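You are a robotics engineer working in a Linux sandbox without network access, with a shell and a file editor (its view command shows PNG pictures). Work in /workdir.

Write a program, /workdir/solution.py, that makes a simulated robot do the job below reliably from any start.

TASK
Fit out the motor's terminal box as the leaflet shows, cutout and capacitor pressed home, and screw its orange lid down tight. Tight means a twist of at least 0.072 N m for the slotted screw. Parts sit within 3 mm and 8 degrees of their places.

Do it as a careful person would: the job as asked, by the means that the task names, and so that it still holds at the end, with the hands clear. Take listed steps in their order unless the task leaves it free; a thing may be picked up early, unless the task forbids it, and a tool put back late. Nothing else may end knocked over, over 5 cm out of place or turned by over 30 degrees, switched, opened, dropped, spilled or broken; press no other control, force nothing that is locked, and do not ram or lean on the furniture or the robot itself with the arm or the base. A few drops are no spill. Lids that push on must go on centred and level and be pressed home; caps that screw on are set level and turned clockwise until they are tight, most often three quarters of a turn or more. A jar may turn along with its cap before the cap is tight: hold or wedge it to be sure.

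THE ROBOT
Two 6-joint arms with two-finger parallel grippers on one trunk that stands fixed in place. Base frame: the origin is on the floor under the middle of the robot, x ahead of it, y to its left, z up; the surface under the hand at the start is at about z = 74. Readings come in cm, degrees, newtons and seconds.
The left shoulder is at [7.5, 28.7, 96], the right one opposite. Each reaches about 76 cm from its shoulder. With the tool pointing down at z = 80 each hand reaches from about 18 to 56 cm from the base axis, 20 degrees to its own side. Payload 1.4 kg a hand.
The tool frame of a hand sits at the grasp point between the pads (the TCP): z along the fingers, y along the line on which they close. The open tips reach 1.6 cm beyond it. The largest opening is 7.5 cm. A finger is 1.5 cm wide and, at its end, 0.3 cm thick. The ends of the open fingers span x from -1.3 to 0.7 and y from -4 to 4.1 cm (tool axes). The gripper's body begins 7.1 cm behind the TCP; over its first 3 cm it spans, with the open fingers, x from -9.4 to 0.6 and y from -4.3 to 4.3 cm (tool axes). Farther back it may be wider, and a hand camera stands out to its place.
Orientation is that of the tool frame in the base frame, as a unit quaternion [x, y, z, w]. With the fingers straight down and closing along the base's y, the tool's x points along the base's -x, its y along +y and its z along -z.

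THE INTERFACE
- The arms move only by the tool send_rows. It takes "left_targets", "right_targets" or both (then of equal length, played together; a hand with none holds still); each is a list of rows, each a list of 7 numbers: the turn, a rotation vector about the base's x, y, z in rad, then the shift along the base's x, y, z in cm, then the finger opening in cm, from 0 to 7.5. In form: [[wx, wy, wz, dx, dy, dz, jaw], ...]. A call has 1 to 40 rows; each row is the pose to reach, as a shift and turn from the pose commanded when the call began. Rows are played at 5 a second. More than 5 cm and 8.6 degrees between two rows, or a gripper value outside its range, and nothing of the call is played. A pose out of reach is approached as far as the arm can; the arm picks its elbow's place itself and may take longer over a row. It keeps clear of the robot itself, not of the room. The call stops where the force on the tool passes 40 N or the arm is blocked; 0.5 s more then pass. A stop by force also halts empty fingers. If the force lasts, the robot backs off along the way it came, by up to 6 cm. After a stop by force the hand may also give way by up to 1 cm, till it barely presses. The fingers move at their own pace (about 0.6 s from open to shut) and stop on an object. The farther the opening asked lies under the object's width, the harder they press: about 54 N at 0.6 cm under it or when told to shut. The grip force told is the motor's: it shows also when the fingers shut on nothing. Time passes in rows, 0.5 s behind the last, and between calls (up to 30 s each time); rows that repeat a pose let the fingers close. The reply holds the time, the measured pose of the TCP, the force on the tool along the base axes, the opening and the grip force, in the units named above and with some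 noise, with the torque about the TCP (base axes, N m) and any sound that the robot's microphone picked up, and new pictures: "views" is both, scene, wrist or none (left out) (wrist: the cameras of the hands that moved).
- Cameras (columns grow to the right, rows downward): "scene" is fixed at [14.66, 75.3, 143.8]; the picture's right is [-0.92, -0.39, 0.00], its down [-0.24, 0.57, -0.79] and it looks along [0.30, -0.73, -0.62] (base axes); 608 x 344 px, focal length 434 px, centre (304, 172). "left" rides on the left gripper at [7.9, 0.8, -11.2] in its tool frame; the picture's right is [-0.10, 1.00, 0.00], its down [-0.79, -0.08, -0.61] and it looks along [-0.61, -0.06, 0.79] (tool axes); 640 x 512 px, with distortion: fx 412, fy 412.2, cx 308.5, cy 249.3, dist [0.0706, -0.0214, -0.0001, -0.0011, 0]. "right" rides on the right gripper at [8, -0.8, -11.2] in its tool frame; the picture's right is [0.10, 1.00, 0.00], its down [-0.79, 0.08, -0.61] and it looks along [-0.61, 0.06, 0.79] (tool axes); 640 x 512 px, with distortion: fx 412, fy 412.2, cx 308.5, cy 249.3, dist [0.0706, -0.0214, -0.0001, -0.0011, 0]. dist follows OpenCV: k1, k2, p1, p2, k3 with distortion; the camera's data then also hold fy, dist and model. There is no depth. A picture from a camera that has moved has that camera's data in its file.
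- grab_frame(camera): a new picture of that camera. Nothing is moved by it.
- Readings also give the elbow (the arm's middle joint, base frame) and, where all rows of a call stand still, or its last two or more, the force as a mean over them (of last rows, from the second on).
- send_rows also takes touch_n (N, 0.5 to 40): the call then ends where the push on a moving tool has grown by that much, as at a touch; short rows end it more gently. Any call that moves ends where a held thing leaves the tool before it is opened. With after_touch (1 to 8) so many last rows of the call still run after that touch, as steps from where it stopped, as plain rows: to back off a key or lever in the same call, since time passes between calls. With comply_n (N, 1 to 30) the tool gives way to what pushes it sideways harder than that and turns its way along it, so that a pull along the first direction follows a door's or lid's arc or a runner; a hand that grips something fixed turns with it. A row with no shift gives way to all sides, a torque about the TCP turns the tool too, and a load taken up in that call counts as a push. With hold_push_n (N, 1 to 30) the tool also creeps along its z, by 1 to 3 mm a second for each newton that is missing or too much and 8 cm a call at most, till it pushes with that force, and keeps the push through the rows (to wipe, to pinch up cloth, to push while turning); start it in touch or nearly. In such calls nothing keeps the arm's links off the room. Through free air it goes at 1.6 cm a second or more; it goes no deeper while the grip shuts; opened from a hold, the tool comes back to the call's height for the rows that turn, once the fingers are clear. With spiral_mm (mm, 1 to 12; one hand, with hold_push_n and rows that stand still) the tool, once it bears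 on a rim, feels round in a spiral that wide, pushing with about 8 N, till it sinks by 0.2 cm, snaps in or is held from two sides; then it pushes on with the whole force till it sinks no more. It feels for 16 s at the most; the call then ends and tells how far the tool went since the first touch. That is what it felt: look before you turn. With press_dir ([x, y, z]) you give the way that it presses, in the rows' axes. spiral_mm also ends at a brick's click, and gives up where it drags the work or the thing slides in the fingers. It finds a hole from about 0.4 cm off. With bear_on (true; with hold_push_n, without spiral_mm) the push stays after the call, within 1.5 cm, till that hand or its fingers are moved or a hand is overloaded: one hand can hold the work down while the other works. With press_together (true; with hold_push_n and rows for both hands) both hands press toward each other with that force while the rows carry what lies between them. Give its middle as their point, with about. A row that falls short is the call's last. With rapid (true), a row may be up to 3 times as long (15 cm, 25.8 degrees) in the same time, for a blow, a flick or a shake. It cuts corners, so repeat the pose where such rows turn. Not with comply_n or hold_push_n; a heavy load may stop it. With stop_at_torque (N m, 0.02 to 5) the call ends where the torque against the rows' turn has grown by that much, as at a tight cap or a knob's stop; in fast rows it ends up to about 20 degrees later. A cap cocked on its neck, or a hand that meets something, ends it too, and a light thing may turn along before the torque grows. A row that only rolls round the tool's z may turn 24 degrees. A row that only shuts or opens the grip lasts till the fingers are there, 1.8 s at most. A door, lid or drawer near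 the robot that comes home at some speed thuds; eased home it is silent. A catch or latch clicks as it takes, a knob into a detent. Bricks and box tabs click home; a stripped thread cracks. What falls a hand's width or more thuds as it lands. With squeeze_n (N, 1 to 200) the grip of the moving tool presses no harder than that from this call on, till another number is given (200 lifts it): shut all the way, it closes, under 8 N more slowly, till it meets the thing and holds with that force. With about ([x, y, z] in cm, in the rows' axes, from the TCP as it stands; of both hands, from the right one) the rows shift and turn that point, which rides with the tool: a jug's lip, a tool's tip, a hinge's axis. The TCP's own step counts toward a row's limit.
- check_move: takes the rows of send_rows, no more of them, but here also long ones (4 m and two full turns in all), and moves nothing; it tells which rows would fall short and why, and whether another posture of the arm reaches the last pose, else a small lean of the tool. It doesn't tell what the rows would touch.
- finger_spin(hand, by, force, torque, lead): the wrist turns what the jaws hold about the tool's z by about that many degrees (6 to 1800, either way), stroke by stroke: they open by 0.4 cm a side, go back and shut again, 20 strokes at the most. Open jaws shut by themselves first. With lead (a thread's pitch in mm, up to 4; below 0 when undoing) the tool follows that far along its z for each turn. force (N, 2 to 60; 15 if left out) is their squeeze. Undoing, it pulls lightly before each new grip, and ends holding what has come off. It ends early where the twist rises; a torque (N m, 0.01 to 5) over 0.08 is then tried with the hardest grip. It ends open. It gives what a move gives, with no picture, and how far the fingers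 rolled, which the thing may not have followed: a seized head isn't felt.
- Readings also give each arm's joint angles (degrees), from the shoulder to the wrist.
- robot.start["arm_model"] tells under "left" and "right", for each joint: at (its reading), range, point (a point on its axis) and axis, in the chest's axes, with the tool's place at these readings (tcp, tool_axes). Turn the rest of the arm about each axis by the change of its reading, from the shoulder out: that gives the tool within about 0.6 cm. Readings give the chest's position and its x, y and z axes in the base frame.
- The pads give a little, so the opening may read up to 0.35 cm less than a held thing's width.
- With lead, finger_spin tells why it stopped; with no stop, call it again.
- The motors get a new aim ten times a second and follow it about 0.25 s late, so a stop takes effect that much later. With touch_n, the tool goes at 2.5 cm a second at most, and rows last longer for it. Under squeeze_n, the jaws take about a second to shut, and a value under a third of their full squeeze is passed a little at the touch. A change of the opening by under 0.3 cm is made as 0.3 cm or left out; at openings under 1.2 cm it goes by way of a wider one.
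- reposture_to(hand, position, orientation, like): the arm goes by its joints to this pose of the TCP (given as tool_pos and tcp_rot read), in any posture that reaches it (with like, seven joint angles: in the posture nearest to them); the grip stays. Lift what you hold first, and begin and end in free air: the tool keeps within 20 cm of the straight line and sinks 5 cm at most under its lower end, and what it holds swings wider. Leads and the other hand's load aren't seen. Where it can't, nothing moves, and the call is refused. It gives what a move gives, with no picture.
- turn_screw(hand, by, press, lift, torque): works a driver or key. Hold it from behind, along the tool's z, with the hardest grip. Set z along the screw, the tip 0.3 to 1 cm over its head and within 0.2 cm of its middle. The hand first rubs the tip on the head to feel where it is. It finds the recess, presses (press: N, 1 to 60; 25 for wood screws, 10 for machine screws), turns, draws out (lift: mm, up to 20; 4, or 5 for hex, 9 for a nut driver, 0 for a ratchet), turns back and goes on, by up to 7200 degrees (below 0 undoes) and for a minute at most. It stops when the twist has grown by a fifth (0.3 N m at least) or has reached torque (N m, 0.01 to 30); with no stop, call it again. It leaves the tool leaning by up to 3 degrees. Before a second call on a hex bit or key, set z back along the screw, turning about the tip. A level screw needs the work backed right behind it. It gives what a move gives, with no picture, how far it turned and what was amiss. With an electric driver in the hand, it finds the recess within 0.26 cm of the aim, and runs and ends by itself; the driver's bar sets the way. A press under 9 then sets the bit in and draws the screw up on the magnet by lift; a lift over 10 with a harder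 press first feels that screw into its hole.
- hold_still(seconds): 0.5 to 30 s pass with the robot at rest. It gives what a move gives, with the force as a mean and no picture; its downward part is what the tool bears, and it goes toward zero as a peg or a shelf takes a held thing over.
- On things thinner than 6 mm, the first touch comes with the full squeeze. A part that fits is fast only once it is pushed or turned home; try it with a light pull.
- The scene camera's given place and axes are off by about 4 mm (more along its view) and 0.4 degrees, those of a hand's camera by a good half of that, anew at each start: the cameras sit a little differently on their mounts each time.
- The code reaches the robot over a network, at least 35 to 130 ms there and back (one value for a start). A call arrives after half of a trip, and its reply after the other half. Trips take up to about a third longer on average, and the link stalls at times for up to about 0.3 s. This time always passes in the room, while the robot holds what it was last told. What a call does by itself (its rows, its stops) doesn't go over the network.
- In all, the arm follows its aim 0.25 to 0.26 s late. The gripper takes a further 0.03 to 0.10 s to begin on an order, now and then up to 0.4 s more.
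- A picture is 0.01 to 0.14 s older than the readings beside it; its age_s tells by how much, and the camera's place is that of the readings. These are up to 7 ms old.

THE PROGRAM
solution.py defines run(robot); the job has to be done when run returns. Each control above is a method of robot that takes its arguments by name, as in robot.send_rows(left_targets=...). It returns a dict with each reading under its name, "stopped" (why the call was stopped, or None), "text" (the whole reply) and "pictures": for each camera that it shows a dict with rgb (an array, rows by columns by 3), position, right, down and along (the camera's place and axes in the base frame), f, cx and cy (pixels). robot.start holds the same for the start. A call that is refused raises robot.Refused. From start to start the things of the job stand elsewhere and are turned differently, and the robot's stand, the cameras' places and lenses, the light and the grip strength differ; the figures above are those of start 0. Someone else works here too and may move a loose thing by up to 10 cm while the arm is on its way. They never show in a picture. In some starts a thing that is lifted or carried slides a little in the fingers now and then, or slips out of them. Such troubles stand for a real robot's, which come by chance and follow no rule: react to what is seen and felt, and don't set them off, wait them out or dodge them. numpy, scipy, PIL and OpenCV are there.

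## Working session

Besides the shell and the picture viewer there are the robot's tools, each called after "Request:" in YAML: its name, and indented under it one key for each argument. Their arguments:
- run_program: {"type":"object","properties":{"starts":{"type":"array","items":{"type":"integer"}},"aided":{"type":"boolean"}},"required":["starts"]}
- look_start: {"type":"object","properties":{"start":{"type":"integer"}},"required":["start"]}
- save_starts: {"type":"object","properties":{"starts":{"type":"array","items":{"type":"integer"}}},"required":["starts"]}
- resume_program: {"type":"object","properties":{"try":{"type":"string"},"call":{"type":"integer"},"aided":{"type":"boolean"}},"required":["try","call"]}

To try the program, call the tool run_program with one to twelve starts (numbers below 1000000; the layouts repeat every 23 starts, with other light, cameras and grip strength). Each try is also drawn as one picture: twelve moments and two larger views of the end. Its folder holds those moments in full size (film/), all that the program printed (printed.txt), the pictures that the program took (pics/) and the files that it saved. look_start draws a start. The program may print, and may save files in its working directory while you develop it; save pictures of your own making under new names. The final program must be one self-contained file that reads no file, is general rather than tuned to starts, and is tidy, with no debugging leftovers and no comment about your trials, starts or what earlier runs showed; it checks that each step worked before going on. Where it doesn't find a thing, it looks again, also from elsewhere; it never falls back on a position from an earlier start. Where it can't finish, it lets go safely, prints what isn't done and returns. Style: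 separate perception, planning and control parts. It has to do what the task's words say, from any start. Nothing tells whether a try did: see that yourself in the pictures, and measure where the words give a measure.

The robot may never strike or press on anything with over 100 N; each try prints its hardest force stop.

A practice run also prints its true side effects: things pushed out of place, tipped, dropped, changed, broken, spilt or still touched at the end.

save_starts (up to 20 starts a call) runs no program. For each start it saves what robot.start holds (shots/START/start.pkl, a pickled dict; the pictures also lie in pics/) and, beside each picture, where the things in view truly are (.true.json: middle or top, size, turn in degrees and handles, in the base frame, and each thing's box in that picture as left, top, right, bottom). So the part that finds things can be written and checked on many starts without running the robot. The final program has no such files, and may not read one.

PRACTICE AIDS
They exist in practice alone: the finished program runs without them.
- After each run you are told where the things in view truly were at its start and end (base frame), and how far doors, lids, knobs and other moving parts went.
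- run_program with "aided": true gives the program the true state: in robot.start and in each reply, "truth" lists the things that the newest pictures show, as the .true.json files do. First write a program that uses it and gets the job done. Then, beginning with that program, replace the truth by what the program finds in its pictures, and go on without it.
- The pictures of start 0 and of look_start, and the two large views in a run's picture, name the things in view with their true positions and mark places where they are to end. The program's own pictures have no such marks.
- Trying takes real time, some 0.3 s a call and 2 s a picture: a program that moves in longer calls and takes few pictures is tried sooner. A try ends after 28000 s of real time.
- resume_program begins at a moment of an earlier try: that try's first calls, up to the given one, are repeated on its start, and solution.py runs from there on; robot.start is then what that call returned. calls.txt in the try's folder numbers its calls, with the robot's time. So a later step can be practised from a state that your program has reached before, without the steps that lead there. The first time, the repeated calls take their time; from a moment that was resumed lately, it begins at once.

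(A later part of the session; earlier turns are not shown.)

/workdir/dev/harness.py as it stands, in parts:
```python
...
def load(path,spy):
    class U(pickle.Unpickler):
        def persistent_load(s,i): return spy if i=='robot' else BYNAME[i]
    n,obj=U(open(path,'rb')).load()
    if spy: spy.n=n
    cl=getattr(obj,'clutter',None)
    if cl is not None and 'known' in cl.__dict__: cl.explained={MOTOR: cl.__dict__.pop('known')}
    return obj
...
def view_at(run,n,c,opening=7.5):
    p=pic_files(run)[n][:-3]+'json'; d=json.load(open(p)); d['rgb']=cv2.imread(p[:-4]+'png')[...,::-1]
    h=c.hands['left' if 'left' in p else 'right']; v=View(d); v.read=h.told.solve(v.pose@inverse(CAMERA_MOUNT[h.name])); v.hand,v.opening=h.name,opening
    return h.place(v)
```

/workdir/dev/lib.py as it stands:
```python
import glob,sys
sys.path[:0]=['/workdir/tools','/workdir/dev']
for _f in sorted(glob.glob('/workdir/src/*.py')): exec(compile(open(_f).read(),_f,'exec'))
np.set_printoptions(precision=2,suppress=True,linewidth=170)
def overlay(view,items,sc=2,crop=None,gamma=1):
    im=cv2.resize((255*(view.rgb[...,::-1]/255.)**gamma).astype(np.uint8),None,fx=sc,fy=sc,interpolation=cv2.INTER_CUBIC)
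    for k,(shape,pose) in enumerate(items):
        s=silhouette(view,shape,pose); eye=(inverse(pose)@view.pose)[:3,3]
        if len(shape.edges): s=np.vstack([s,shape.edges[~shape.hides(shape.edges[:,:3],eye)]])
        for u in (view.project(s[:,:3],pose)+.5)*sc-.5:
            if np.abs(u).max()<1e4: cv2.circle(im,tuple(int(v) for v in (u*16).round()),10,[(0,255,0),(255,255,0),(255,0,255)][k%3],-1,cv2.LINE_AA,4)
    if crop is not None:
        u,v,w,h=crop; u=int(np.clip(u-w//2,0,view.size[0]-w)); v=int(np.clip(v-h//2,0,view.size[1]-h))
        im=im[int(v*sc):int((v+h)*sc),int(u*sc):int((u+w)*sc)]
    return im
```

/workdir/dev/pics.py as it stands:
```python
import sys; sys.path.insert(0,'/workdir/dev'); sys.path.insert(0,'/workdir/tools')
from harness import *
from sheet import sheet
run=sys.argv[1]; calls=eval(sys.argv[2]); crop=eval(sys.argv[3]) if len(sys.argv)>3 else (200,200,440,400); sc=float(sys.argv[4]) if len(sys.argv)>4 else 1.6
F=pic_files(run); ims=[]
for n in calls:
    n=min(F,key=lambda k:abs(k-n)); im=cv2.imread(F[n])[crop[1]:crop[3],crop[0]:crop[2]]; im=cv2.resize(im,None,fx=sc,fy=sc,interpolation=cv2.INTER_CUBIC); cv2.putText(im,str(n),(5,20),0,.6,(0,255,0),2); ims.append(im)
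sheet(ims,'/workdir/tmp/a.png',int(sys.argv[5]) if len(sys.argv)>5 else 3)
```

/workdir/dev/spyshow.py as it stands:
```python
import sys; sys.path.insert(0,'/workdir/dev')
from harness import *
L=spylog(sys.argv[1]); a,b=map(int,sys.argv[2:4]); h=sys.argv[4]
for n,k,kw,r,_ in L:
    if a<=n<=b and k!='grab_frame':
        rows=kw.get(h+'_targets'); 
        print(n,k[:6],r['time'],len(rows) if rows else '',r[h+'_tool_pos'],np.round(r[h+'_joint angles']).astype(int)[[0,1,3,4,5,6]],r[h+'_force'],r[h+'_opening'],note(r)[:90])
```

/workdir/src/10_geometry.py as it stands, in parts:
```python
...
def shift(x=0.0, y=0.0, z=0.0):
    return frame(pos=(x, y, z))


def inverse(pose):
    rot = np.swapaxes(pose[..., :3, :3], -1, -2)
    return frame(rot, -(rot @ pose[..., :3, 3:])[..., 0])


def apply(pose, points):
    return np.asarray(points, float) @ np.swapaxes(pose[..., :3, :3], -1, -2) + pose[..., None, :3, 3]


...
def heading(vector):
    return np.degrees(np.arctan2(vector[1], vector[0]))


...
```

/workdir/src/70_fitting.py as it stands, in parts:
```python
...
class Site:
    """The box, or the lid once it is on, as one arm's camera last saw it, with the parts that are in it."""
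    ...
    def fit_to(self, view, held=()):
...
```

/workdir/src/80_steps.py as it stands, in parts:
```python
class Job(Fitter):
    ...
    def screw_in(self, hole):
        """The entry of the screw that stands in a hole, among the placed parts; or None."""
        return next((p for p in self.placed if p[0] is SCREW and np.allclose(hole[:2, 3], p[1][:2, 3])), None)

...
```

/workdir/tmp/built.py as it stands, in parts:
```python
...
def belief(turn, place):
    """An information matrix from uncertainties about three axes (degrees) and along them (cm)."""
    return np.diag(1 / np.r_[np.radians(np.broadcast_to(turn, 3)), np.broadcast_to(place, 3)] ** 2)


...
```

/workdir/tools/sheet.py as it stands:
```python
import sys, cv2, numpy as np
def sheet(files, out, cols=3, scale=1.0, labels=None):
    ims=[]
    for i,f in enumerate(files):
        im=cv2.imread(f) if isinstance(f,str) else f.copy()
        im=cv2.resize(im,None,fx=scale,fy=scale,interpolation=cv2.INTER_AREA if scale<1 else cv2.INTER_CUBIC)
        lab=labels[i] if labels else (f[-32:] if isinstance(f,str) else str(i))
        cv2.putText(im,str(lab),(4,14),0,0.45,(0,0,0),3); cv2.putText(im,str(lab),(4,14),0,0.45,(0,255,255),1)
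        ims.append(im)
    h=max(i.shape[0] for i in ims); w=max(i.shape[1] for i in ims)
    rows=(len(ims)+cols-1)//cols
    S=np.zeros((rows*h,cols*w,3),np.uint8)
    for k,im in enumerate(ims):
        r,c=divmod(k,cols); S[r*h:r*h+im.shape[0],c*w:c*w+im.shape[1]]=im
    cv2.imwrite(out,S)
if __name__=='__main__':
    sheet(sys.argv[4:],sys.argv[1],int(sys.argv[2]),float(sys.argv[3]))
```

Request:
run_program:
  starts: [48,56,59,61,64,65,54,57,60,63,66,67]
  aided: true

```text
start 48: the program ran to its end; ended at 1596 s after 692 calls; force stops 0; side effects: none; picture: runs/067_start48/film.png
truly, at the start (base frame, cm): terminal block middle [21.0, 62.3, 74.7], turned 24.0 degrees; cable grommet middle [11.7, 60.5, 74.9], turned 143.0 degrees; hooded box lid middle [52.4, 33.7, 75.7], turned 117.0 degrees; thermal cutout middle [-6.1, 60.1, 74.9], turned 122.0 degrees; run capacitor middle [5.4, 62.4, 75.5], turned -120.0 degrees; slotted screw middle [27.1, 24.7, 74.4], turned -153.0 degrees; open pump motor middle [29.3, 49.2, 81.3], turned -45.0 degrees; flat screwdriver middle [18.9, 72.9, 85.3], turned -41.0 degrees; red wound pole middle [63.0, 0.8, 76.8], turned 45.0 degrees; yellow wound pole middle [58.1, 5.8, 76.8], turned 45.0 degrees; leaflet middle [51.3, 69.9, 87.3], turned -34.0 degrees; blue wound pole middle [53.1, 10.7, 76.8], turned 45.0 degrees
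truly, at the end (base frame, cm): cable grommet middle [33.0, 45.4, 87.6], turned 134.0 degrees; hooded box lid middle [28.6, 49.9, 89.9], turned 134.0 degrees; slotted screw middle [29.5, 43.0, 88.9], turned 171.0 degrees; slotted screw middle [35.6, 48.9, 88.9], turned 114.0 degrees; slotted screw middle [28.0, 56.8, 88.9], turned -6.0 degrees; open pump motor middle [29.3, 49.3, 81.3], turned -46.0 degrees; flat screwdriver middle [18.9, 72.9, 85.3], turned -41.0 degrees; leaflet middle [51.3, 69.9, 87.3], turned -34.0 degrees
0:134 1:264 2:315 3:377 4:427 5:486 6:661 7:894 8:1085 9:1149 10:1254 11:1368 12:1474 13:1582 cpu 303
6 ['272:the screw is no longer where it was', "351:a pose was out of the left arm's reach", "353:a pose was out of the left arm's reach", '376:the screw is not in the fingers as it should', '436:the fingers do not get around the screw', '527:stopped in row 4 (left hand): the held thing']

start 56: the program ran to its end; ended at 1594 s after 753 calls; force stops 0; side effects: none; picture: runs/067_start56/film.png
truly, at the start (base frame, cm): terminal block middle [34.1, -2.1, 74.7], turned -159.0 degrees; cable grommet middle [40.0, 9.3, 74.9], turned 54.0 degrees; hooded box lid middle [58.9, -30.8, 75.7], turned 9.0 degrees; run capacitor middle [34.6, 5.8, 75.5], turned -91.0 degrees; slotted screw middle [45.9, -37.1, 74.3], turned -163.0 degrees; slotted screw middle [39.6, -9.6, 74.3], turned -177.0 degrees; slotted screw middle [49.5, -36.3, 74.3], turned 143.0 degrees; slotted screw middle [33.8, -11.7, 74.3], turned -97.0 degrees; yellow wound pole middle [40.1, -52.0, 76.8], turned 0.0 degrees; blue wound pole middle [40.1, -45.0, 76.8], turned 0.0 degrees; red wound pole middle [40.1, -59.0, 76.8], turned 0.0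 degrees; open pump motor middle [50.5, -0.9, 81.3], turned -90.0 degrees; yellow wound pole middle [47.1, -52.0, 76.8], turned 0.0 degrees; blue wound pole middle [47.1, -45.0, 76.8], turned 0.0 degrees; red wound pole middle [47.1, -59.0, 76.8], turned 0.0 degrees; cross screwdriver middle [57.7, -45.5, 84.8], turned -107.0 degrees
truly, at the end (base frame, cm): cable grommet middle [50.5, -6.3, 87.6], turned 90.0 degrees; hooded box lid middle [50.5, 0.0, 89.9], turned 90.0 degrees; slotted screw middle [46.2, -5.5, 88.8], turned -125.0 degrees; slotted screw middle [46.2, 5.5, 88.8], turned -117.0 degrees; blue wound pole middle [40.1, -45.0, 76.8], turned 0.0 degrees; yellow wound pole middle [40.1, -52.0, 76.8], turned 0.0 degrees; red wound pole middle [40.1, -59.0, 76.8], turned 0.0 degrees; blue wound pole middle [47.1, -45.0, 76.8], turned 0.0 degrees; yellow wound pole middle [47.1, -52.0, 76.8], turned 0.0 degrees; red wound pole middle [47.1, -59.0, 76.8], turned 0.0 degrees; cross screwdriver middle [57.7, -45.5, 84.8], turned -107.0 degrees
0:135 1:211 2:320 3:392 4:468 5:541 6:613 7:739 8:875 9:1206 10:1316 11:1387 12:1499 13:1584 cpu 253
2 ['491:stopped in row 8 (left hand): the held thing', '536:the fingers did not close on the screw as th']

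start 59: the program ran to its end; ended at 1727 s after 828 calls; force stops 0; side effects: none; picture: runs/067_start59/film.png
truly, at the start (base frame, cm): terminal block middle [60.3, 14.0, 74.7], turned -160.0 degrees; cable grommet middle [30.5, 30.4, 74.9], turned 29.0 degrees; hooded box lid middle [54.1, -28.2, 75.7], turned 4.0 degrees; thermal cutout middle [40.6, 1.2, 74.9], turned -88.0 degrees; run capacitor middle [50.4, 22.9, 75.5], turned -164.0 degrees; slotted screw middle [61.9, -18.5, 74.4], turned -46.0 degrees; slotted screw middle [36.7, -17.9, 74.3], turned 152.0 degrees; slotted screw middle [35.7, 4.5, 74.4], turned -69.0 degrees; slotted screw middle [35.4, -2.0, 74.3], turned -178.0 degrees; open pump motor middle [50.5, -0.9, 81.3], turned -90.0 degrees; flat screwdriver middle [60.0, 23.2, 85.3], turned -86.0 degrees
truly, at the end (base frame, cm): cable grommet middle [50.9, -6.4, 87.6], turned 86.0 degrees; hooded box lid middle [51.3, -0.2, 89.9], turned 86.0 degrees; slotted screw middle [47.5, 5.5, 88.9], turned 43.0 degrees; blue wound pole middle [40.1, -45.0, 76.8], turned 0.0 degrees; yellow wound pole middle [40.1, -52.0, 76.8], turned 0.0 degrees; red wound pole middle [40.1, -59.0, 76.8], turned 0.0 degrees; blue wound pole middle [47.1, -45.0, 76.8], turned 0.0 degrees; yellow wound pole middle [47.1, -52.0, 76.8], turned 0.0 degrees; red wound pole middle [47.1, -59.0, 76.8], turned 0.0 degrees; cross screwdriver middle [57.7, -45.5, 84.8], turned -107.0 degrees
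0:130 1:263 2:339 3:439 4:485 5:570 6:646 7:780 8:980 9:1312 10:1426 11:1508 FAIL tighten the screw in hole 2: the box does not look as expected 13:1715 cpu 301
7 ['427:the fingers did not close on the screw as th', '443:the fingers did not close on the screw as th', '520:the fingers did not close on the screw as th', '755:the box does not look as expected', '759:the box does not look as expected', '763:the box does not look as expected', '767:the box does not look as expected']

start 61: the program ran to its end; ended at 1302 s after 618 calls; force stops 1, the hardest at 40 N; side effects: none; picture: runs/067_start61/film.png
truly, at the start (base frame, cm): terminal block middle [38.5, 4.1, 74.7], turned -163.0 degrees; cable grommet middle [36.3, -21.7, 74.9], turned -35.0 degrees; hooded box lid middle [48.7, -30.4, 75.7], turned 70.0 degrees; thermal cutout middle [45.4, 31.3, 74.9], turned 167.0 degrees; run capacitor middle [48.4, 23.8, 75.5], turned 89.0 degrees; slotted screw middle [38.6, 17.3, 74.4], turned 5.0 degrees; slotted screw middle [39.5, -3.4, 74.3], turned 166.0 degrees; slotted screw middle [37.8, -8.3, 74.3], turned 160.0 degrees; slotted screw middle [29.9, -2.8, 74.3], turned 136.0 degrees; open pump motor middle [50.5, -0.9, 81.3], turned -90.0 degrees; flat screwdriver middle [60.0, 23.2, 85.3], turned -86.0 degrees
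truly, at the end (base frame, cm): hooded box lid middle [50.4, 0.0, 89.9], turned -90.0 degrees; slotted screw middle [46.2, -5.6, 88.8], turned -33.0 degrees; slotted screw middle [54.8, 5.5, 88.9], turned -40.0 degrees; slotted screw middle [46.2, 5.4, 88.8], turned -103.0 degrees; slotted screw middle [54.8, -5.5, 88.9], turned 126.0 degrees; blue wound pole middle [40.1, -45.0, 76.8], turned 0.0 degrees; yellow wound pole middle [40.1, -52.0, 76.8], turned 0.0 degrees; red wound pole middle [40.1, -59.0, 76.8], turned 0.0 degrees; blue wound pole middle [47.1, -45.0, 76.8], turned 0.0 degrees; yellow wound pole middle [47.1, -52.0, 76.8], turned 0.0 degrees; red wound pole middle [47.1, -59.0, 76.8], turned 0.0 degrees; cross screwdriver middle [57.7, -45.5, 84.8], turned -107.0 degrees
0:129 1:204 2:256 3:420 4:481 5:547 6:625 7:696 8:756 9:909 10:1024 11:1098 12:1216 13:1291 cpu 212
3 ['160:stopped in row 2 (left hand): the held thing', '423:the fingers did not close on the screw as th', '433:stopped in row 1 (left hand): the force on t']

start 64: the program ran to its end; ended at 1892 s after 845 calls; force stops 1, the hardest at 40 N; side effects: none; picture: runs/067_start64/film.png
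truly, at the start (base frame, cm): terminal block middle [57.9, 21.3, 74.7], turned -31.0 degrees; cable grommet middle [35.1, 32.0, 74.9], turned -118.0 degrees; hooded box lid middle [50.8, -0.2, 75.7], turned 178.0 degrees; thermal cutout middle [33.2, 42.8, 74.9], turned 54.0 degrees; run capacitor middle [40.8, 55.2, 75.5], turned -69.0 degrees; slotted screw middle [26.8, 9.2, 74.3], turned -85.0 degrees; slotted screw middle [32.6, 3.8, 74.4], turned 27.0 degrees; slotted screw middle [23.3, 4.0, 74.3], turned 101.0 degrees; yellow wound pole middle [42.1, -27.0, 76.8], turned 0.0 degrees; red wound pole middle [42.1, -34.0, 76.8], turned 0.0 degrees; yellow wound pole middle [35.1, -27.0, 76.8], turned 0.0 degrees; red wound pole middle [35.1, -34.0, 76.8], turned 0.0 degrees; blue wound pole middle [42.1, -20.0, 76.8], turned 0.0 degrees; blue wound pole middle [35.1, -20.0, 76.8], turned 0.0 degrees; cross screwdriver middle [52.7, -20.5, 84.8], turned -107.0 degrees; insulating disc middle [52.5, -30.0, 74.9], turned -90.0 degrees
truly, at the end (base frame, cm): cable grommet middle [45.6, 18.8, 87.6], turned -90.0 degrees; hooded box lid middle [45.5, 25.1, 89.9], turned 90.0 degrees; slotted screw middle [49.8, 30.5, 88.9], turned -135.0 degrees; slotted screw middle [49.9, 19.5, 88.9], turned 130.0 degrees; red wound pole middle [35.1, -34.0, 76.8], turned 0.0 degrees; slot wedge middle [34.5, -65.0, 77.1], turned 0.0 degrees; flat screwdriver middle [55.0, 48.2, 85.3], turned -86.0 degrees; yellow wound pole middle [35.1, -27.0, 76.8], turned 0.0 degrees; red wound pole middle [42.1, -34.0, 76.8], turned 0.0 degrees; slot wedge middle [39.5, -65.0, 77.1], turned 0.0 degrees; open pump motor middle [45.6, 24.1, 81.3], turned -90.0 degrees; yellow wound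 pole middle [42.1, -27.0, 76.8], turned 0.0 degrees; blue wound pole middle [35.1, -20.0, 76.8], turned 0.0 degrees
0:155 1:234 2:300 3:355 4:410 5:477 6:664 7:1020 8:1110 9:1424 10:1536 11:1648 12:1769 13:1880 cpu 325
8 ['295:the fingers did not close on the screw as th', '327:stopped in row 14 (left hand): the force on ', '373:the fingers did not close on the screw as th', '420:the fingers did not close on the screw as th', '522:stopped in row 7 (left hand): the held thing', '579:the fingers do not get around the screw', '607:the fingers do not get around the screw', '633:the fingers do not get around the screw']

start 65: the program ran to its end; ended at 1539 s after 709 calls; force stops 0; side effects: none; picture: runs/067_start65/film.png
truly, at the start (base frame, cm): terminal block middle [35.1, 8.3, 74.7], turned -117.0 degrees; cable grommet middle [44.3, -4.2, 74.9], turned 113.0 degrees; hooded box lid middle [65.3, -17.5, 75.7], turned 114.0 degrees; thermal cutout middle [46.1, 40.3, 74.9], turned -82.0 degrees; run capacitor middle [52.9, 31.8, 75.5], turned 31.0 degrees; slotted screw middle [39.8, -4.4, 74.3], turned 109.0 degrees; slotted screw middle [38.4, -9.7, 74.3], turned -114.0 degrees; slotted screw middle [44.1, 13.1, 74.3], turned 154.0 degrees; blue wound pole middle [45.1, -40.0, 76.8], turned 0.0 degrees; open pump motor middle [55.5, 4.1, 81.3], turned -90.0 degrees; blue wound pole middle [52.1, -40.0, 76.8], turned 0.0 degrees; yellow wound pole middle [45.1, -47.0, 76.8], turned 0.0 degrees; cross screwdriver middle [62.7, -40.5, 84.8], turned -107.0 degrees
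truly, at the end (base frame, cm): hooded box lid middle [55.5, 5.0, 89.9], turned 90.0 degrees; slotted screw middle [51.2, -0.5, 88.9], turned 5.0 degrees; slotted screw middle [59.8, -0.5, 88.9], turned 51.0 degrees; slotted screw middle [59.8, 10.5, 88.9], turned -65.0 degrees; slotted screw middle [51.2, 10.5, 88.8], turned -26.0 degrees; yellow wound pole middle [45.1, -47.0, 76.8], turned 0.0 degrees; red wound pole middle [45.1, -54.0, 76.8], turned 0.0 degrees; blue wound pole middle [45.1, -40.0, 76.8], turned 0.0 degrees; yellow wound pole middle [52.1, -47.0, 76.8], turned 0.0 degrees; red wound pole middle [52.1, -54.0, 76.8], turned 0.0 degrees; blue wound pole middle [52.1, -40.0, 76.8], turned 0.0 degrees
0:149 1:218 2:295 3:352 4:416 5:571 6:652 7:764 8:990 9:1102 10:1226 11:1306 12:1440 13:1527 cpu 214
1 ['229:the lid is not in the fingers as it should b']

start 54: the program ran to its end; ended at 551 s after 227 calls; force stops 0; side effects: none; picture: runs/067_start54/film.png
truly, at the start (base frame, cm): terminal block middle [31.6, -6.8, 74.7], turned -145.0 degrees; cable grommet middle [60.0, 1.9, 74.9], turned 178.0 degrees; hooded box lid middle [61.6, -16.4, 75.7], turned -84.0 degrees; thermal cutout middle [50.6, -11.9, 74.9], turned -173.0 degrees; run capacitor middle [40.2, 28.7, 75.5], turned 174.0 degrees; slotted screw middle [35.5, -17.5, 74.3], turned 179.0 degrees; slotted screw middle [34.4, 7.3, 74.3], turned 72.0 degrees; slotted screw middle [36.1, -11.1, 74.4], turned 18.0 degrees; slotted screw middle [50.4, -19.6, 74.3], turned -171.0 degrees; yellow wound pole middle [40.1, -47.0, 76.8], turned 0.0 degrees; blue wound pole middle [40.1, -40.0, 76.8], turned 0.0 degrees; red wound pole middle [40.1, -54.0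, 76.8], turned 0.0 degrees; open pump motor middle [50.5, 4.1, 81.3], turned -90.0 degrees; yellow wound pole middle [47.1, -47.0, 76.8], turned 0.0 degrees; blue wound pole middle [47.1, -40.0, 76.8], turned 0.0 degrees; red wound pole middle [47.1, -54.0, 76.8], turned 0.0 degrees
truly, at the end (base frame, cm): terminal block middle [47.5, 7.3, 87.1], turned -90.0 degrees; cable grommet middle [60.0, 1.9, 74.9], turned 178.0 degrees; hooded box lid middle [61.6, -16.4, 75.7], turned -84.0 degrees; thermal cutout middle [47.5, 2.3, 87.5], turned 90.0 degrees; run capacitor middle [51.3, 5.0, 88.2], turned -90.0 degrees; slotted screw middle [35.5, -17.5, 74.3], turned 179.0 degrees; slotted screw middle [36.1, -11.1, 74.4], turned 18.0 degrees; yellow wound pole middle [40.1, -47.0, 76.8], turned 0.0 degrees; red wound pole middle [40.1, -54.0, 76.8], turned 0.0 degrees; blue wound pole middle [40.1, -40.0, 76.8], turned 0.0 degrees; yellow wound pole middle [47.1, -47.0, 76.8], turned 0.0 degrees; red wound pole middle [47.1, -54.0, 76.8], turned 0.0 degrees; blue wound pole middle [47.1, -40.0, 76.8], turned 0.0 degrees; cross screwdriver middle [57.7, -40.5, 84.8], turned -107.0 degrees
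0:146 1:210 2:278 3:388 FAIL fit the grommet: the grommet lies where it cannot be gripped cpu 203
1 ['223:the grommet lies where it cannot be gripped']

start 57: the program ran to its end; ended at 2028 s after 921 calls; force stops 0; side effects: none; picture: runs/067_start57/film.png
truly, at the start (base frame, cm): terminal block middle [29.9, -23.6, 74.7], turned -5.0 degrees; cable grommet middle [17.5, -27.0, 74.9], turned -173.0 degrees; hooded box lid middle [32.4, -48.5, 75.7], turned 57.0 degrees; thermal cutout middle [53.6, 0.1, 74.9], turned -57.0 degrees; run capacitor middle [54.2, -8.4, 75.5], turned 170.0 degrees; slotted screw middle [34.7, -10.8, 74.3], turned 75.0 degrees; open pump motor middle [42.1, -29.3, 81.3], turned -135.0 degrees; cross screwdriver middle [15.7, -65.9, 84.8], turned -152.0 degrees; blue wound pole middle [3.6, -53.1, 76.8], turned -45.0 degrees; leaflet middle [57.2, -54.4, 87.3], turned -127.0 degrees
truly, at the end (base frame, cm): cable grommet middle [38.3, -33.1, 87.6], turned -135.0 degrees; hooded box lid middle [42.8, -28.7, 89.9], turned 45.0 degrees; slotted screw middle [35.8, -29.5, 88.8], turned -72.0 degrees; cross screwdriver middle [15.7, -65.9, 84.8], turned -152.0 degrees; blue wound pole middle [8.6, -58.1, 76.8], turned -45.0 degrees; blue wound pole middle [3.6, -53.1, 76.8], turned -45.0 degrees; open pump motor middle [42.1, -29.3, 81.3], turned -135.0 degrees; insulating disc middle [8.8, -72.5, 74.9], turned -135.0 degrees; red wound pole middle [-6.3, -63.0, 76.8], turned -45.0 degrees; leaflet middle [57.2, -54.4, 87.3], turned -127.0 degrees
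0:136 1:230 2:290 3:347 4:440 5:512 6:815 7:883 8:1008 FAIL set screw 4: the box does not look as expected 10:1824 FAIL tighten the screw in hole 4: there is no screw in this hole 12:1919 13:2022 cpu 429
11 ['507:the box does not look as expected', '540:the box does not look as expected', '571:the box does not look as expected', '608:the box does not look as expected', '639:the box does not look as expected', '670:the box does not look as expected', '699:the box does not look as expected', '730:the box does not look as expected']

start 60: the program ran to its end; ended at 1385 s after 661 calls; force stops 0; side effects: none; picture: runs/067_start60/film.png
truly, at the start (base frame, cm): terminal block middle [39.1, -17.1, 74.7], turned -164.0 degrees; cable grommet middle [49.1, -1.3, 74.9], turned 93.0 degrees; hooded box lid middle [32.3, -64.1, 75.7], turned 88.0 degrees; thermal cutout middle [32.2, -11.6, 74.9], turned -178.0 degrees; run capacitor middle [58.9, -9.7, 75.5], turned -83.0 degrees; slotted screw middle [44.0, -11.1, 74.4], turned 70.0 degrees; slotted screw middle [47.1, -42.2, 74.4], turned 73.0 degrees; slotted screw middle [33.1, -24.1, 74.4], turned -21.0 degrees; slotted screw middle [30.4, -21.4, 74.3], turned 102.0 degrees; open pump motor middle [42.1, -29.3, 81.3], turned -135.0 degrees; cross screwdriver middle [15.7, -65.9, 84.8], turned -152.0 degrees; blue wound pole middle [8.6, -58.1, 76.8], turned -45.0 degrees; blue wound pole middle [3.6, -53.1, 76.8], turned -45.0 degrees; leaflet middle [65.8, -49.8, 87.3], turned -117.0 degrees; yellow wound pole middle [3.6, -63.0, 76.8], turned -45.0 degrees; flat screwdriver middle [65.9, -18.9, 85.3], turned -131.0 degrees
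truly, at the end (base frame, cm): terminal block middle [42.2, -24.9, 87.1], turned 45.0 degrees; cable grommet middle [38.3, -33.0, 87.6], turned 45.0 degrees; hooded box lid middle [42.8, -28.6, 89.9], turned -135.0 degrees; slotted screw middle [35.9, -29.5, 88.8], turned -101.0 degrees; slotted screw middle [49.7, -27.8, 88.9], turned 180.0 degrees; cross screwdriver middle [15.7, -65.9, 84.8], turned -152.0 degrees; blue wound pole middle [3.6, -53.1, 76.8], turned -45.0 degrees; yellow wound pole middle [3.6, -63.0, 76.8], turned -45.0 degrees; yellow wound pole middle [-1.3, -58.1, 76.8], turned -45.0 degrees; open pump motor middle [42.1, -29.3, 81.3], turned -135.0 degrees; insulating disc middle [8.8, -72.5, 74.9], turned -135.0 degrees; red wound pole middle [-1.3, -68.0, 76.8], turned -45.0 degrees; red wound pole middle [-6.3, -63.0, 76.8], turned -45.0 degrees
0:133 1:278 2:329 3:454 4:499 5:568 6:701 7:819 8:879 9:982 10:1096 11:1188 12:1280 13:1380 cpu 275
0 []

start 63: the program ran to its end; ended at 1426 s after 677 calls; force stops 1, the hardest at 40 N; side effects: none; picture: runs/067_start63/film.png
truly, at the start (base frame, cm): terminal block middle [31.7, 24.0, 74.7], turned -136.0 degrees; cable grommet middle [50.4, 28.9, 74.9], turned 2.0 degrees; hooded box lid middle [66.9, -28.8, 75.7], turned 102.0 degrees; thermal cutout middle [59.2, 31.0, 74.9], turned -147.0 degrees; run capacitor middle [43.8, 25.1, 75.5], turned -155.0 degrees; slotted screw middle [30.3, -16.9, 74.4], turned -95.0 degrees; slotted screw middle [41.0, 11.1, 74.4], turned 87.0 degrees; slotted screw middle [37.0, -22.4, 74.3], turned 58.0 degrees; slotted screw middle [40.0, -33.2, 74.4], turned 178.0 degrees; open pump motor middle [50.5, -0.9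, 81.3], turned -90.0 degrees; blue wound pole middle [40.1, -45.0, 76.8], turned 0.0 degrees; blue wound pole middle [47.1, -45.0, 76.8], turned 0.0 degrees; flat screwdriver middle [60.0, 23.2, 85.3], turned -86.0 degrees; cross screwdriver middle [57.7, -45.5, 84.8], turned -107.0 degrees
truly, at the end (base frame, cm): cable grommet middle [50.5, -6.3, 87.6], turned -90.0 degrees; hooded box lid middle [50.4, 0.0, 89.9], turned 90.0 degrees; slotted screw middle [46.2, -5.5, 88.8], turned -105.0 degrees; slotted screw middle [54.8, -5.5, 88.9], turned 69.0 degrees; slotted screw middle [46.2, 5.5, 88.8], turned 143.0 degrees; slotted screw middle [54.8, 5.5, 88.9], turned -15.0 degrees; blue wound pole middle [40.1, -45.0, 76.8], turned 0.0 degrees; yellow wound pole middle [40.1, -52.0, 76.8], turned 0.0 degrees; red wound pole middle [40.1, -59.0, 76.8], turned 0.0 degrees; blue wound pole middle [47.1, -45.0, 76.8], turned 0.0 degrees; yellow wound pole middle [47.1, -52.0, 76.8], turned 0.0 degrees; red wound pole middle [47.1, -59.0, 76.8], turned 0.0 degrees; cross screwdriver middle [57.7, -45.5, 84.8], turned -107.0 degrees
0:135 1:209 2:269 3:390 4:481 5:576 6:660 7:816 8:887 9:1012 10:1128 11:1198 12:1344 13:1415 cpu 225
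2 ['263:the lid is not in the fingers as it should b', '600:stopped in row 1 (left hand): the force on t']

start 66: the program ran to its end; ended at 1402 s after 666 calls; force stops 0; side effects: none; picture: runs/067_start66/film.png
truly, at the start (base frame, cm): terminal block middle [39.8, 12.9, 74.7], turned -81.0 degrees; cable grommet middle [59.8, -4.4, 74.9], turned 72.0 degrees; hooded box lid middle [57.7, -26.1, 75.7], turned -112.0 degrees; thermal cutout middle [40.0, 21.8, 74.9], turned 87.0 degrees; run capacitor middle [36.2, 32.7, 75.5], turned 91.0 degrees; slotted screw middle [38.6, -5.2, 74.3], turned -112.0 degrees; slotted screw middle [35.5, 16.4, 74.3], turned 128.0 degrees; slotted screw middle [52.9, -15.9, 74.4], turned -14.0 degrees; slotted screw middle [33.1, -4.2, 74.4], turned 161.0 degrees; open pump motor middle [50.5, 4.1, 81.3], turned -90.0 degrees; flat screwdriver middle [60.0, 28.2, 85.3], turned -86.0 degrees; blue wound pole middle [40.1, -40.0, 76.8], turned 0.0 degrees
truly, at the end (base frame, cm): cable grommet middle [50.5, -1.2, 87.6], turned -90.0 degrees; hooded box lid middle [50.5, 5.0, 89.9], turned -90.0 degrees; slotted screw middle [46.2, 10.5, 88.8], turned -127.0 degrees; slotted screw middle [54.8, 10.5, 88.9], turned -17.0 degrees; slotted screw middle [54.8, -0.5, 88.9], turned 70.0 degrees; slotted screw middle [46.2, -0.5, 88.8], turned 68.0 degrees; yellow wound pole middle [40.1, -47.0, 76.8], turned 0.0 degrees; red wound pole middle [40.1, -54.0, 76.8], turned 0.0 degrees; blue wound pole middle [40.1, -40.0, 76.8], turned 0.0 degrees; yellow wound pole middle [47.1, -47.0, 76.8], turned 0.0 degrees; red wound pole middle [47.1, -54.0, 76.8], turned 0.0 degrees; blue wound pole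 middle [47.1, -40.0, 76.8], turned 0.0 degrees; cross screwdriver middle [57.7, -40.5, 84.8], turned -107.0 degrees
0:142 1:245 2:299 3:359 4:489 5:622 6:753 7:826 8:930 9:1016 10:1130 11:1200 12:1318 13:1393 cpu 240
0 []

start 67: the program ran to its end; ended at 1521 s after 704 calls; force stops 0; side effects: none; picture: runs/067_start67/film.png
truly, at the start (base frame, cm): terminal block middle [35.3, -4.7, 74.7], turned 57.0 degrees; cable grommet middle [60.9, -0.5, 74.9], turned -66.0 degrees; hooded box lid middle [53.5, -24.4, 75.7], turned 87.0 degrees; thermal cutout middle [44.0, 25.9, 74.9], turned -80.0 degrees; run capacitor middle [36.7, 2.8, 75.5], turned -24.0 degrees; slotted screw middle [50.6, 20.2, 74.3], turned 167.0 degrees; slotted screw middle [48.7, -13.8, 74.4], turned 91.0 degrees; slotted screw middle [35.9, -10.8, 74.3], turned 177.0 degrees; slotted screw middle [52.6, -9.1, 74.4], turned 43.0 degrees; flat screwdriver middle [60.0, 28.2, 85.3], turned -86.0 degrees; blue wound pole middle [40.1, -40.0, 76.8], turned 0.0 degrees; open pump motor middle [50.5, 4.1, 81.3], turned -90.0 degrees; blue wound pole middle [47.1, -40.0, 76.8], turned 0.0 degrees; cross screwdriver middle [57.7, -40.5, 84.8], turned -107.0 degrees; yellow wound pole middle [40.1, -47.0, 76.8], turned 0.0 degrees; yellow wound pole middle [47.1, -47.0, 76.8], turned 0.0 degrees
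truly, at the end (base frame, cm): hooded box lid middle [50.5, 5.0, 89.9], turned -91.0 degrees; slotted screw middle [46.2, -0.5, 88.8], turned 34.0 degrees; slotted screw middle [46.2, 10.5, 88.8], turned -132.0 degrees; slotted screw middle [54.8, 10.5, 88.9], turned -103.0 degrees; slotted screw middle [54.8, -0.5, 88.9], turned 103.0 degrees; yellow wound pole middle [40.1, -47.0, 76.8], turned 0.0 degrees; red wound pole middle [40.1, -54.0, 76.8], turned 0.0 degrees; blue wound pole middle [40.1, -40.0, 76.8], turned 0.0 degrees; yellow wound pole middle [47.1, -47.0, 76.8], turned 0.0 degrees; red wound pole middle [47.1, -54.0, 76.8], turned 0.0 degrees; blue wound pole middle [47.1, -40.0, 76.8], turned 0.0 degrees; cross screwdriver middle [57.7, -40.5, 84.8], turned -107.0 degrees
0:132 1:197 2:259 3:319 4:436 5:546 6:685 7:749 8:982 9:1126 10:1239 11:1311 12:1439 13:1512 cpu 270
3 ['416:the fingers did not close on the screw as th', '438:the fingers did not close on the screw as th', '513:the fingers did not close on the screw as th']
```

```bash
cd /workdir; cat tools/lg.sh; W=170 tools/lg.sh 067_start54 190 230 | tail -12; echo; W=170 tools/lg.sh 067_start57 480 512 | tail -30; ls runs/067_start57/*trouble* | head -3; echo; W=170 tools/lg.sh 067_start59 715 760 | tail -22
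```

```text
#!/bin/bash
# usage: lg.sh run from to
awk -v a=$2 -v b=$3 '{ if (match($0,/^ *\[?[0-9]+ (t=|hold|aim)/)) { s=substr($0,RSTART,RLENGTH); gsub(/[^0-9]/,"",s); n=s+0 } if (n>=a && n<=b) print }' /workdir/runs/$1/log.txt | sed 's/  */ /g' | cut -c1-${W:-170}
 bear 13 [0.01 0.09 0.06] [ 0.1 -0.4 13.8]
 bear 16 [-0.08 0.12 -0.04] [-1.1 -0.1 14.7]
 [206 t=385.3] heard: snap
 bear 19 [-0.17 0.16 -0.11] [-1. 0.3 17.1]
[208 t=388] pressed True
CHECKPOINT s3 call 208 t=388.5
[208 t=388] ===== fit the grommet
[213 t=404] PLAN none grommet [59.85 1.95]
[215 t=436] PLAN none grommet [59.85 1.95]
[219 t=476] PLAN none grommet [59.85 1.95]
[221 t=508] PLAN none grommet [59.85 1.95]
[223 t=540] TROUBLE the grommet lies where it cannot be gripped

[489 t=1088] put down [37.92 -9.46]
[491 t=1090] PLAN screw [38.04 -9.41] rest 0 score 1.00 right final lean -39 cost 9.3 true ([38.7, -9.7, 74.3], 80, -34.0)
 again [ 0.23 -0.35 0.07 0.1 ]
 tips [0.07 0.08 1.36]
picked screw right w0.88 lean -39/40 cost 9.3 [ 0.04 -0. 1.38] [ 0.19 -0.02 1.38] 0.78
 grip change [-0. -0. -0.] [ 0.14 -0.02 0. ] goal
 503 aim [-0.02 0.03 0.28] off [0.04 0.02 3.08] site 1.00 part 0.89 [0.19 1.38] (4.3, -5.5, 0.4, 0, 51.0)
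 505 aim [-0.02 0.03 0.28] off [1.07 0.05 2.03] site 0.49 part 0.93 [0.13 1.34] (4.3, -5.5, 0.4, 0, 51.0)
[507 t=1123] TROUBLE the box does not look as expected
Trying again: the box does not look as expected.
runs/067_start57/507_trouble.jpg
runs/067_start57/540_trouble.jpg
runs/067_start57/571_trouble.jpg

 715 hold [0.09 0.02 0.17] 0.77 0.80 -> (40.0, False) [(0.4, -41), (0.4, 32), (0.2, 24), (0.4, 17)]
 721 hold [0.03 0.06 0.16] 0.77 0.82 -> (40.0, False) [(0.4, -41), (0.3, -12), (0.2, 24), (0.4, 17)]
[728 t=1508] head None [(-4.3, 5.5, 0.4, 0, -41.0), (4.3, 5.5, 0.3, 0, -53.0), (-4.3, -5.5, 0.2, 0, 24.0), (4.3, -5.5, 0.4, 0, 17.0)]
CHECKPOINT s11 call 728 t=1507.7
[728 t=1508] ===== tighten the screw in hole 2
[728 t=1508] STROKES ('left', 170, -45)
 748 hold [-0.36 0.28 0.13] 0.77 0.71 -> (165.0, False) [(0.4, -43), (0.2, 24), (0.4, 17)]
[755 t=1573] TROUBLE the box does not look as expected
Trying again: the box does not look as expected.
[757 t=1576] STROKES ('left', 170, -45)
[759 t=1580] TROUBLE the box does not look as expected
Trying again: the box does not look as expected.
```

```bash
cd /workdir; ls runs/067_start57/50*; python tools/sheet.py tmp/b.png 4 0.7 runs/067_start57/503_slotted.jpg runs/067_start57/505_slotted.jpg runs/067_start57/507_trouble.jpg runs/067_start57/540_trouble.jpg; cd dev; grep -n "grab_frame" ../runs/067_start59/calls.txt | awk -F: '$1>728 && $1<762' | cut -c1-60; python spyshow.py 067_start59 729 755 left | cut -c1-170
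```

```text
runs/067_start57/500_held.jpg
runs/067_start57/503_slotted.jpg
runs/067_start57/505_slotted.jpg
runs/067_start57/507_trouble.jpg
731:731 1517.8 s grab_frame
733:733 1521.8 s grab_frame
735:735 1526.0 s grab_frame
737:737 1530.3 s grab_frame
739:739 1534.6 s grab_frame
741:741 1538.4 s grab_frame
743:743 1542.6 s grab_frame
745:745 1546.4 s grab_frame
747:747 1550.2 s grab_frame
755:755 1573.0 s grab_frame
759:759 1580.0 s grab_frame
729 send_r 1513.8 20 [44.21, 6.53, 95.0] [ 38  38  61  70 115  36] [1.4, -2.6, 0.8] 1.84 
730 send_r 1517.8 17 [45.46, 4.59, 92.59] [ 42  45  57  78 132  95] [-0.9, 1.1, -0.7] 1.84 
732 send_r 1521.6 15 [45.48, 4.24, 90.36] [ 43  46  60  74 132  96] [2.0, -3.2, 3.1] 1.84 
734 send_r 1526.0 15 [45.5, 4.22, 90.34] [ 42  47  59  75 131  95] [0.0, -2.4, 3.7] 1.82 
736 send_r 1530.3 15 [45.51, 4.23, 90.35] [ 42  47  59  75 131  95] [-1.7, -2.7, 3.4] 1.8 
738 send_r 1534.6 15 [45.53, 4.18, 90.32] [ 42  48  58  76 131  95] [-0.5, -1.3, 3.4] 1.8 
740 send_r 1538.3 15 [45.54, 4.18, 90.35] [ 42  48  58  76 131  94] [-1.9, -1.6, 3.0] 1.8 
742 send_r 1542.5 15 [45.54, 4.18, 90.35] [ 42  48  57  76 130  94] [-0.4, -3.3, 4.1] 1.8 
744 send_r 1546.3 15 [45.55, 4.19, 90.35] [ 42  48  57  76 131  94] [-2.6, -2.8, 2.8] 1.8 
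746 send_r 1550.1 15 [45.58, 4.25, 90.53] [ 42  48  56  77 130  94] [-3.0, -2.2, 3.9] 1.8 
748 send_r 1551.2 1 [45.4, 4.54, 90.37] [ 42  48  57  77 130  94] [-4.4, 0.4, 1.2] 0.77 
749 send_r 1556.7 20 [45.33, 6.06, 91.39] [ 25  18 108  13  69 -16] [-8.3, 4.9, 4.8] 0.77 
750 send_r 1560.0 14 [46.7, 6.34, 91.16] [ 19  53  49  85  42 -96] [-4.5, 2.2, 1.1] 0.77 
751 send_r 1561.0 1 [46.9, 6.2, 91.26] [ 19  53  48  85  42 -96] [-4.4, 1.2, 2.5] 1.72 
752 send_r 1565.6 20 [46.87, 5.32, 92.57] [ 30  17 108   8  87   2] [3.1, -0.7, 0.8] 1.77 
753 send_r 1569.4 16 [47.07, 4.53, 91.89] [ 41  48  53  78 132  94] [-0.2, 0.1, 0.9] 1.77 
754 send_r 1572.9 15 [46.87, 4.47, 90.35] [ 41  49  56  75 132  94] [1.2, -3.4, 3.7] 1.77 
```

View /workdir/tmp/b.png

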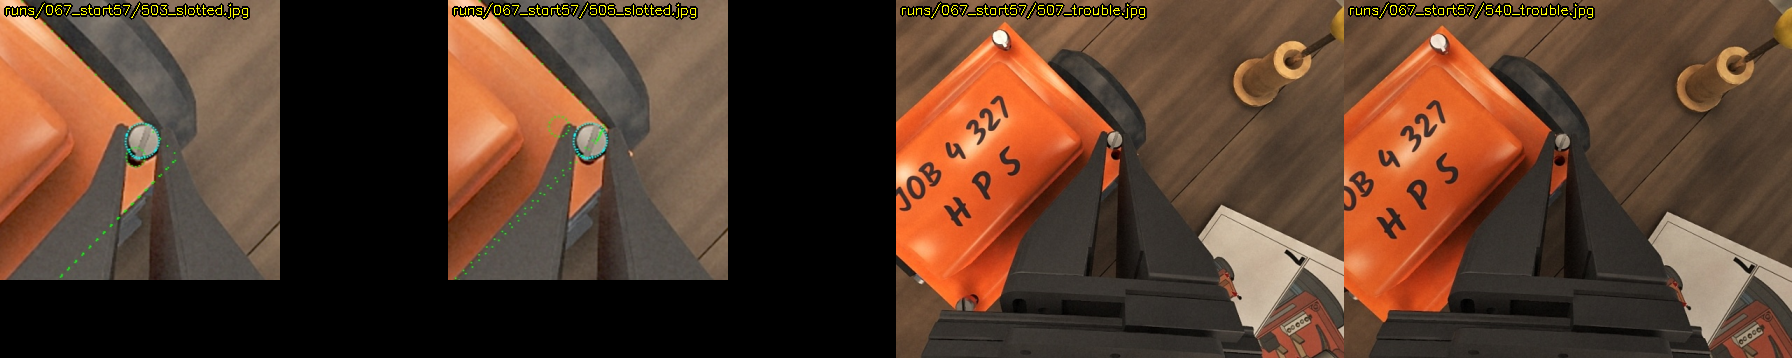

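```bash
cd /workdir/dev; python pics.py 067_start59 "[731,733,739,747,755,759]" "(100,20,540,400)" 0.9 3; cat t6.py
```

```text
from harness import *
import glob
# replay of lid sightings during screw insertions; caches pictures' records
def groups(run):
    out=[]
    for n,a,truth in records(run,'fit_held'):
        v,part,grip=a[:3]
        if part is not SCREW: continue
        if len(a)<4 or not a[3]: out.append([]); continue
        site=a[3][-1][1]; lid=[t for t in truth if 'lid' in t['name']]; est=v.tool@grip
        s=[t for t in truth if 'slotted' in t['name'] and np.linalg.norm(np.array(t['centre'])-est[:3,3])<2.5]
        if lid and s and len(out[-1])<14 and (not out[-1] or out[-1][-1][0]!=n): out[-1].append((n,v,grip,a[3],lid[0],max(s,key=lambda t:t['centre'][2])))
    return [g for g in out if len(g)>4]
def replay(g,prior,anchored):
    pose=g[0][3][-1][1]; grip=g[0][2]; rows=[]; yaw0=heading(pose[:3,0])
    for n,v,_,screens,lid,s in g:
        scr=screens[:-1]+[(SCREW.shape,v.tool@grip)]
        if anchored: pose=frame(rz(heading(pose[:3,0])),pose[:3,3])
        start=best_shift(v,CLOSED_BOX,pose,1.2,scr)
        f=fit_shape(v,CLOSED_BOX,start,prior,(7,5,3,2,2),screens=scr); pose=f.pose
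        B=frame(rz(wrap(lid['yaw']-90-yaw0,180)+yaw0),[*lid['centre'][:2],88.6])
        e=apply(inverse(pose)@v.tool@grip,[(0,0,-.565)])[0]-apply(inverse(B),[s['centre']])[0]
        rows.append((*e,np.degrees(np.arccos(pose[2,2])),f.share,s['tilt']))
    r=np.array(rows); ok=r[:,5]<4
    if ok.sum()<4: ok[:]=True
    return (*r[ok,:3].std(0),r[:,3].max(),r[:,4].mean())
if __name__=='__main__':
    res=[]
    for s in eval(sys.argv[1]):
        for g in groups(f'066_start{s}')[:5]:
            r=[replay(g,belief(.7,.5),False),replay(g,belief(.7,.5),True),replay(g,belief((.2,.2,.7),.5),True),replay(g,belief((.07,.07,.7),.5),True)]; res.append(r)
            if r[0][3]>2.5 or max(x[2] for x in r)>.13: print(s,g[0][0],' | '.join(' '.join(f'{x:.2f}' for x in q) for q in r),flush=True)
    print(np.mean(res,0).round(3))
```

View /workdir/tmp/a.png

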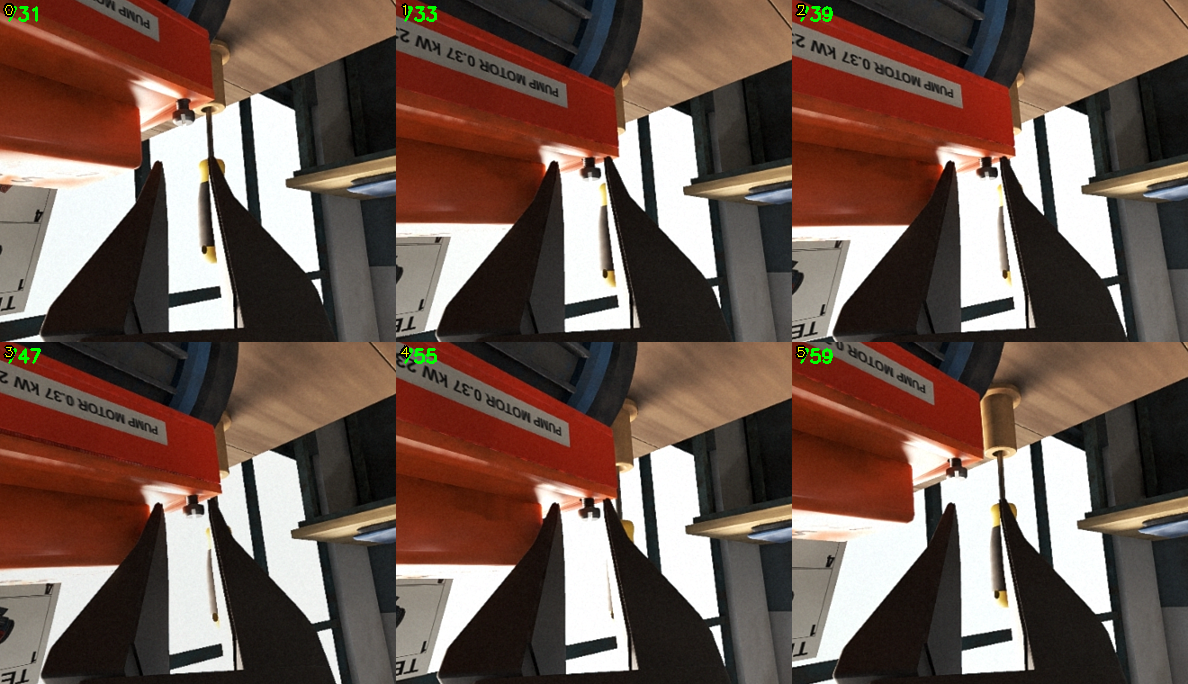

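```bash
cd /workdir/dev; cat > t11.py <<'EOF'
from harness import *
run='067_start59'; c=load(f'/workdir/runs/{run}/s11.ck',None); h=c.hands['left']
hole=c.holes[1]; c.placed=[p for p in c.placed if p is not c.screw_in(hole)]
print(c.box[:3,3],heading(c.box[:3,0]))
site=Site(c,h); ims=[]
for n in (731,733,735,739,745,747,755,759):
    v=view_at(run,n,c,1.8)
    try: site.fit_to(v)
    except Trouble: pass
    P=site.fit.pose; print(n,P[:3,3],round(heading(P[:3,0]),1),P[2,:2],round(site.fit.share,2),site.fit.count,(apply(inverse(P)@v.tool,[(.57,0,1.5)])[0]-hole[:3,3]),np.sqrt(np.diag(np.linalg.inv(site.fit.information+belief((.25,.25,.7),.5))))[3:])
    ims.append(overlay(v,[(CLOSED_BOX,P),(HEAD,P@hole@shift(z=.56))],1,(250,170,500,340),.6))
cv2.imwrite('/workdir/tmp/a.png',np.vstack([np.hstack(ims[:4]),np.hstack(ims[4:])]))
EOF
python t11.py
```

```text
[50.5  -0.11 88.6 ] 0.10958333192284324
731 [50.73 -0.3  88.66] 0.5 [-0.  0.] 0.64 79 [-0.16  0.26  2.47] [0.04 0.05 0.02]
733 [50.83 -0.29 88.68] 0.6 [-0. -0.] 0.59 76 [-0.24 -0.1   0.19] [0.04 0.06 0.02]
735 [50.88 -0.28 88.69] 0.6 [-0. -0.] 0.56 72 [-0.27 -0.13  0.21] [0.04 0.05 0.02]
739 [50.89 -0.25 88.7 ] 0.7 [-0.  0.] 0.6 78 [-0.27 -0.2   0.21] [0.03 0.05 0.02]
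745 [50.94 -0.4  88.68] 0.6 [-0. -0.] 0.66 84 [-0.3  -0.03  0.22] [0.03 0.04 0.02]
747 [50.79 -0.32 88.8 ] 0.6 [-0. -0.] 0.71 92 [-0.15 -0.09  0.29] [0.03 0.05 0.02]
755 [51.31 -0.76 89.02] -0.2 [-0.  0.] 0.45 54 [ 0.6   0.54 -0.15] [0.04 0.06 0.02]
759 [51.5  -0.19 88.74] -4.4 [-0.01 -0.  ] 0.7 94 [-1.35 -0.28  2.14] [0.04 0.04 0.02]
```

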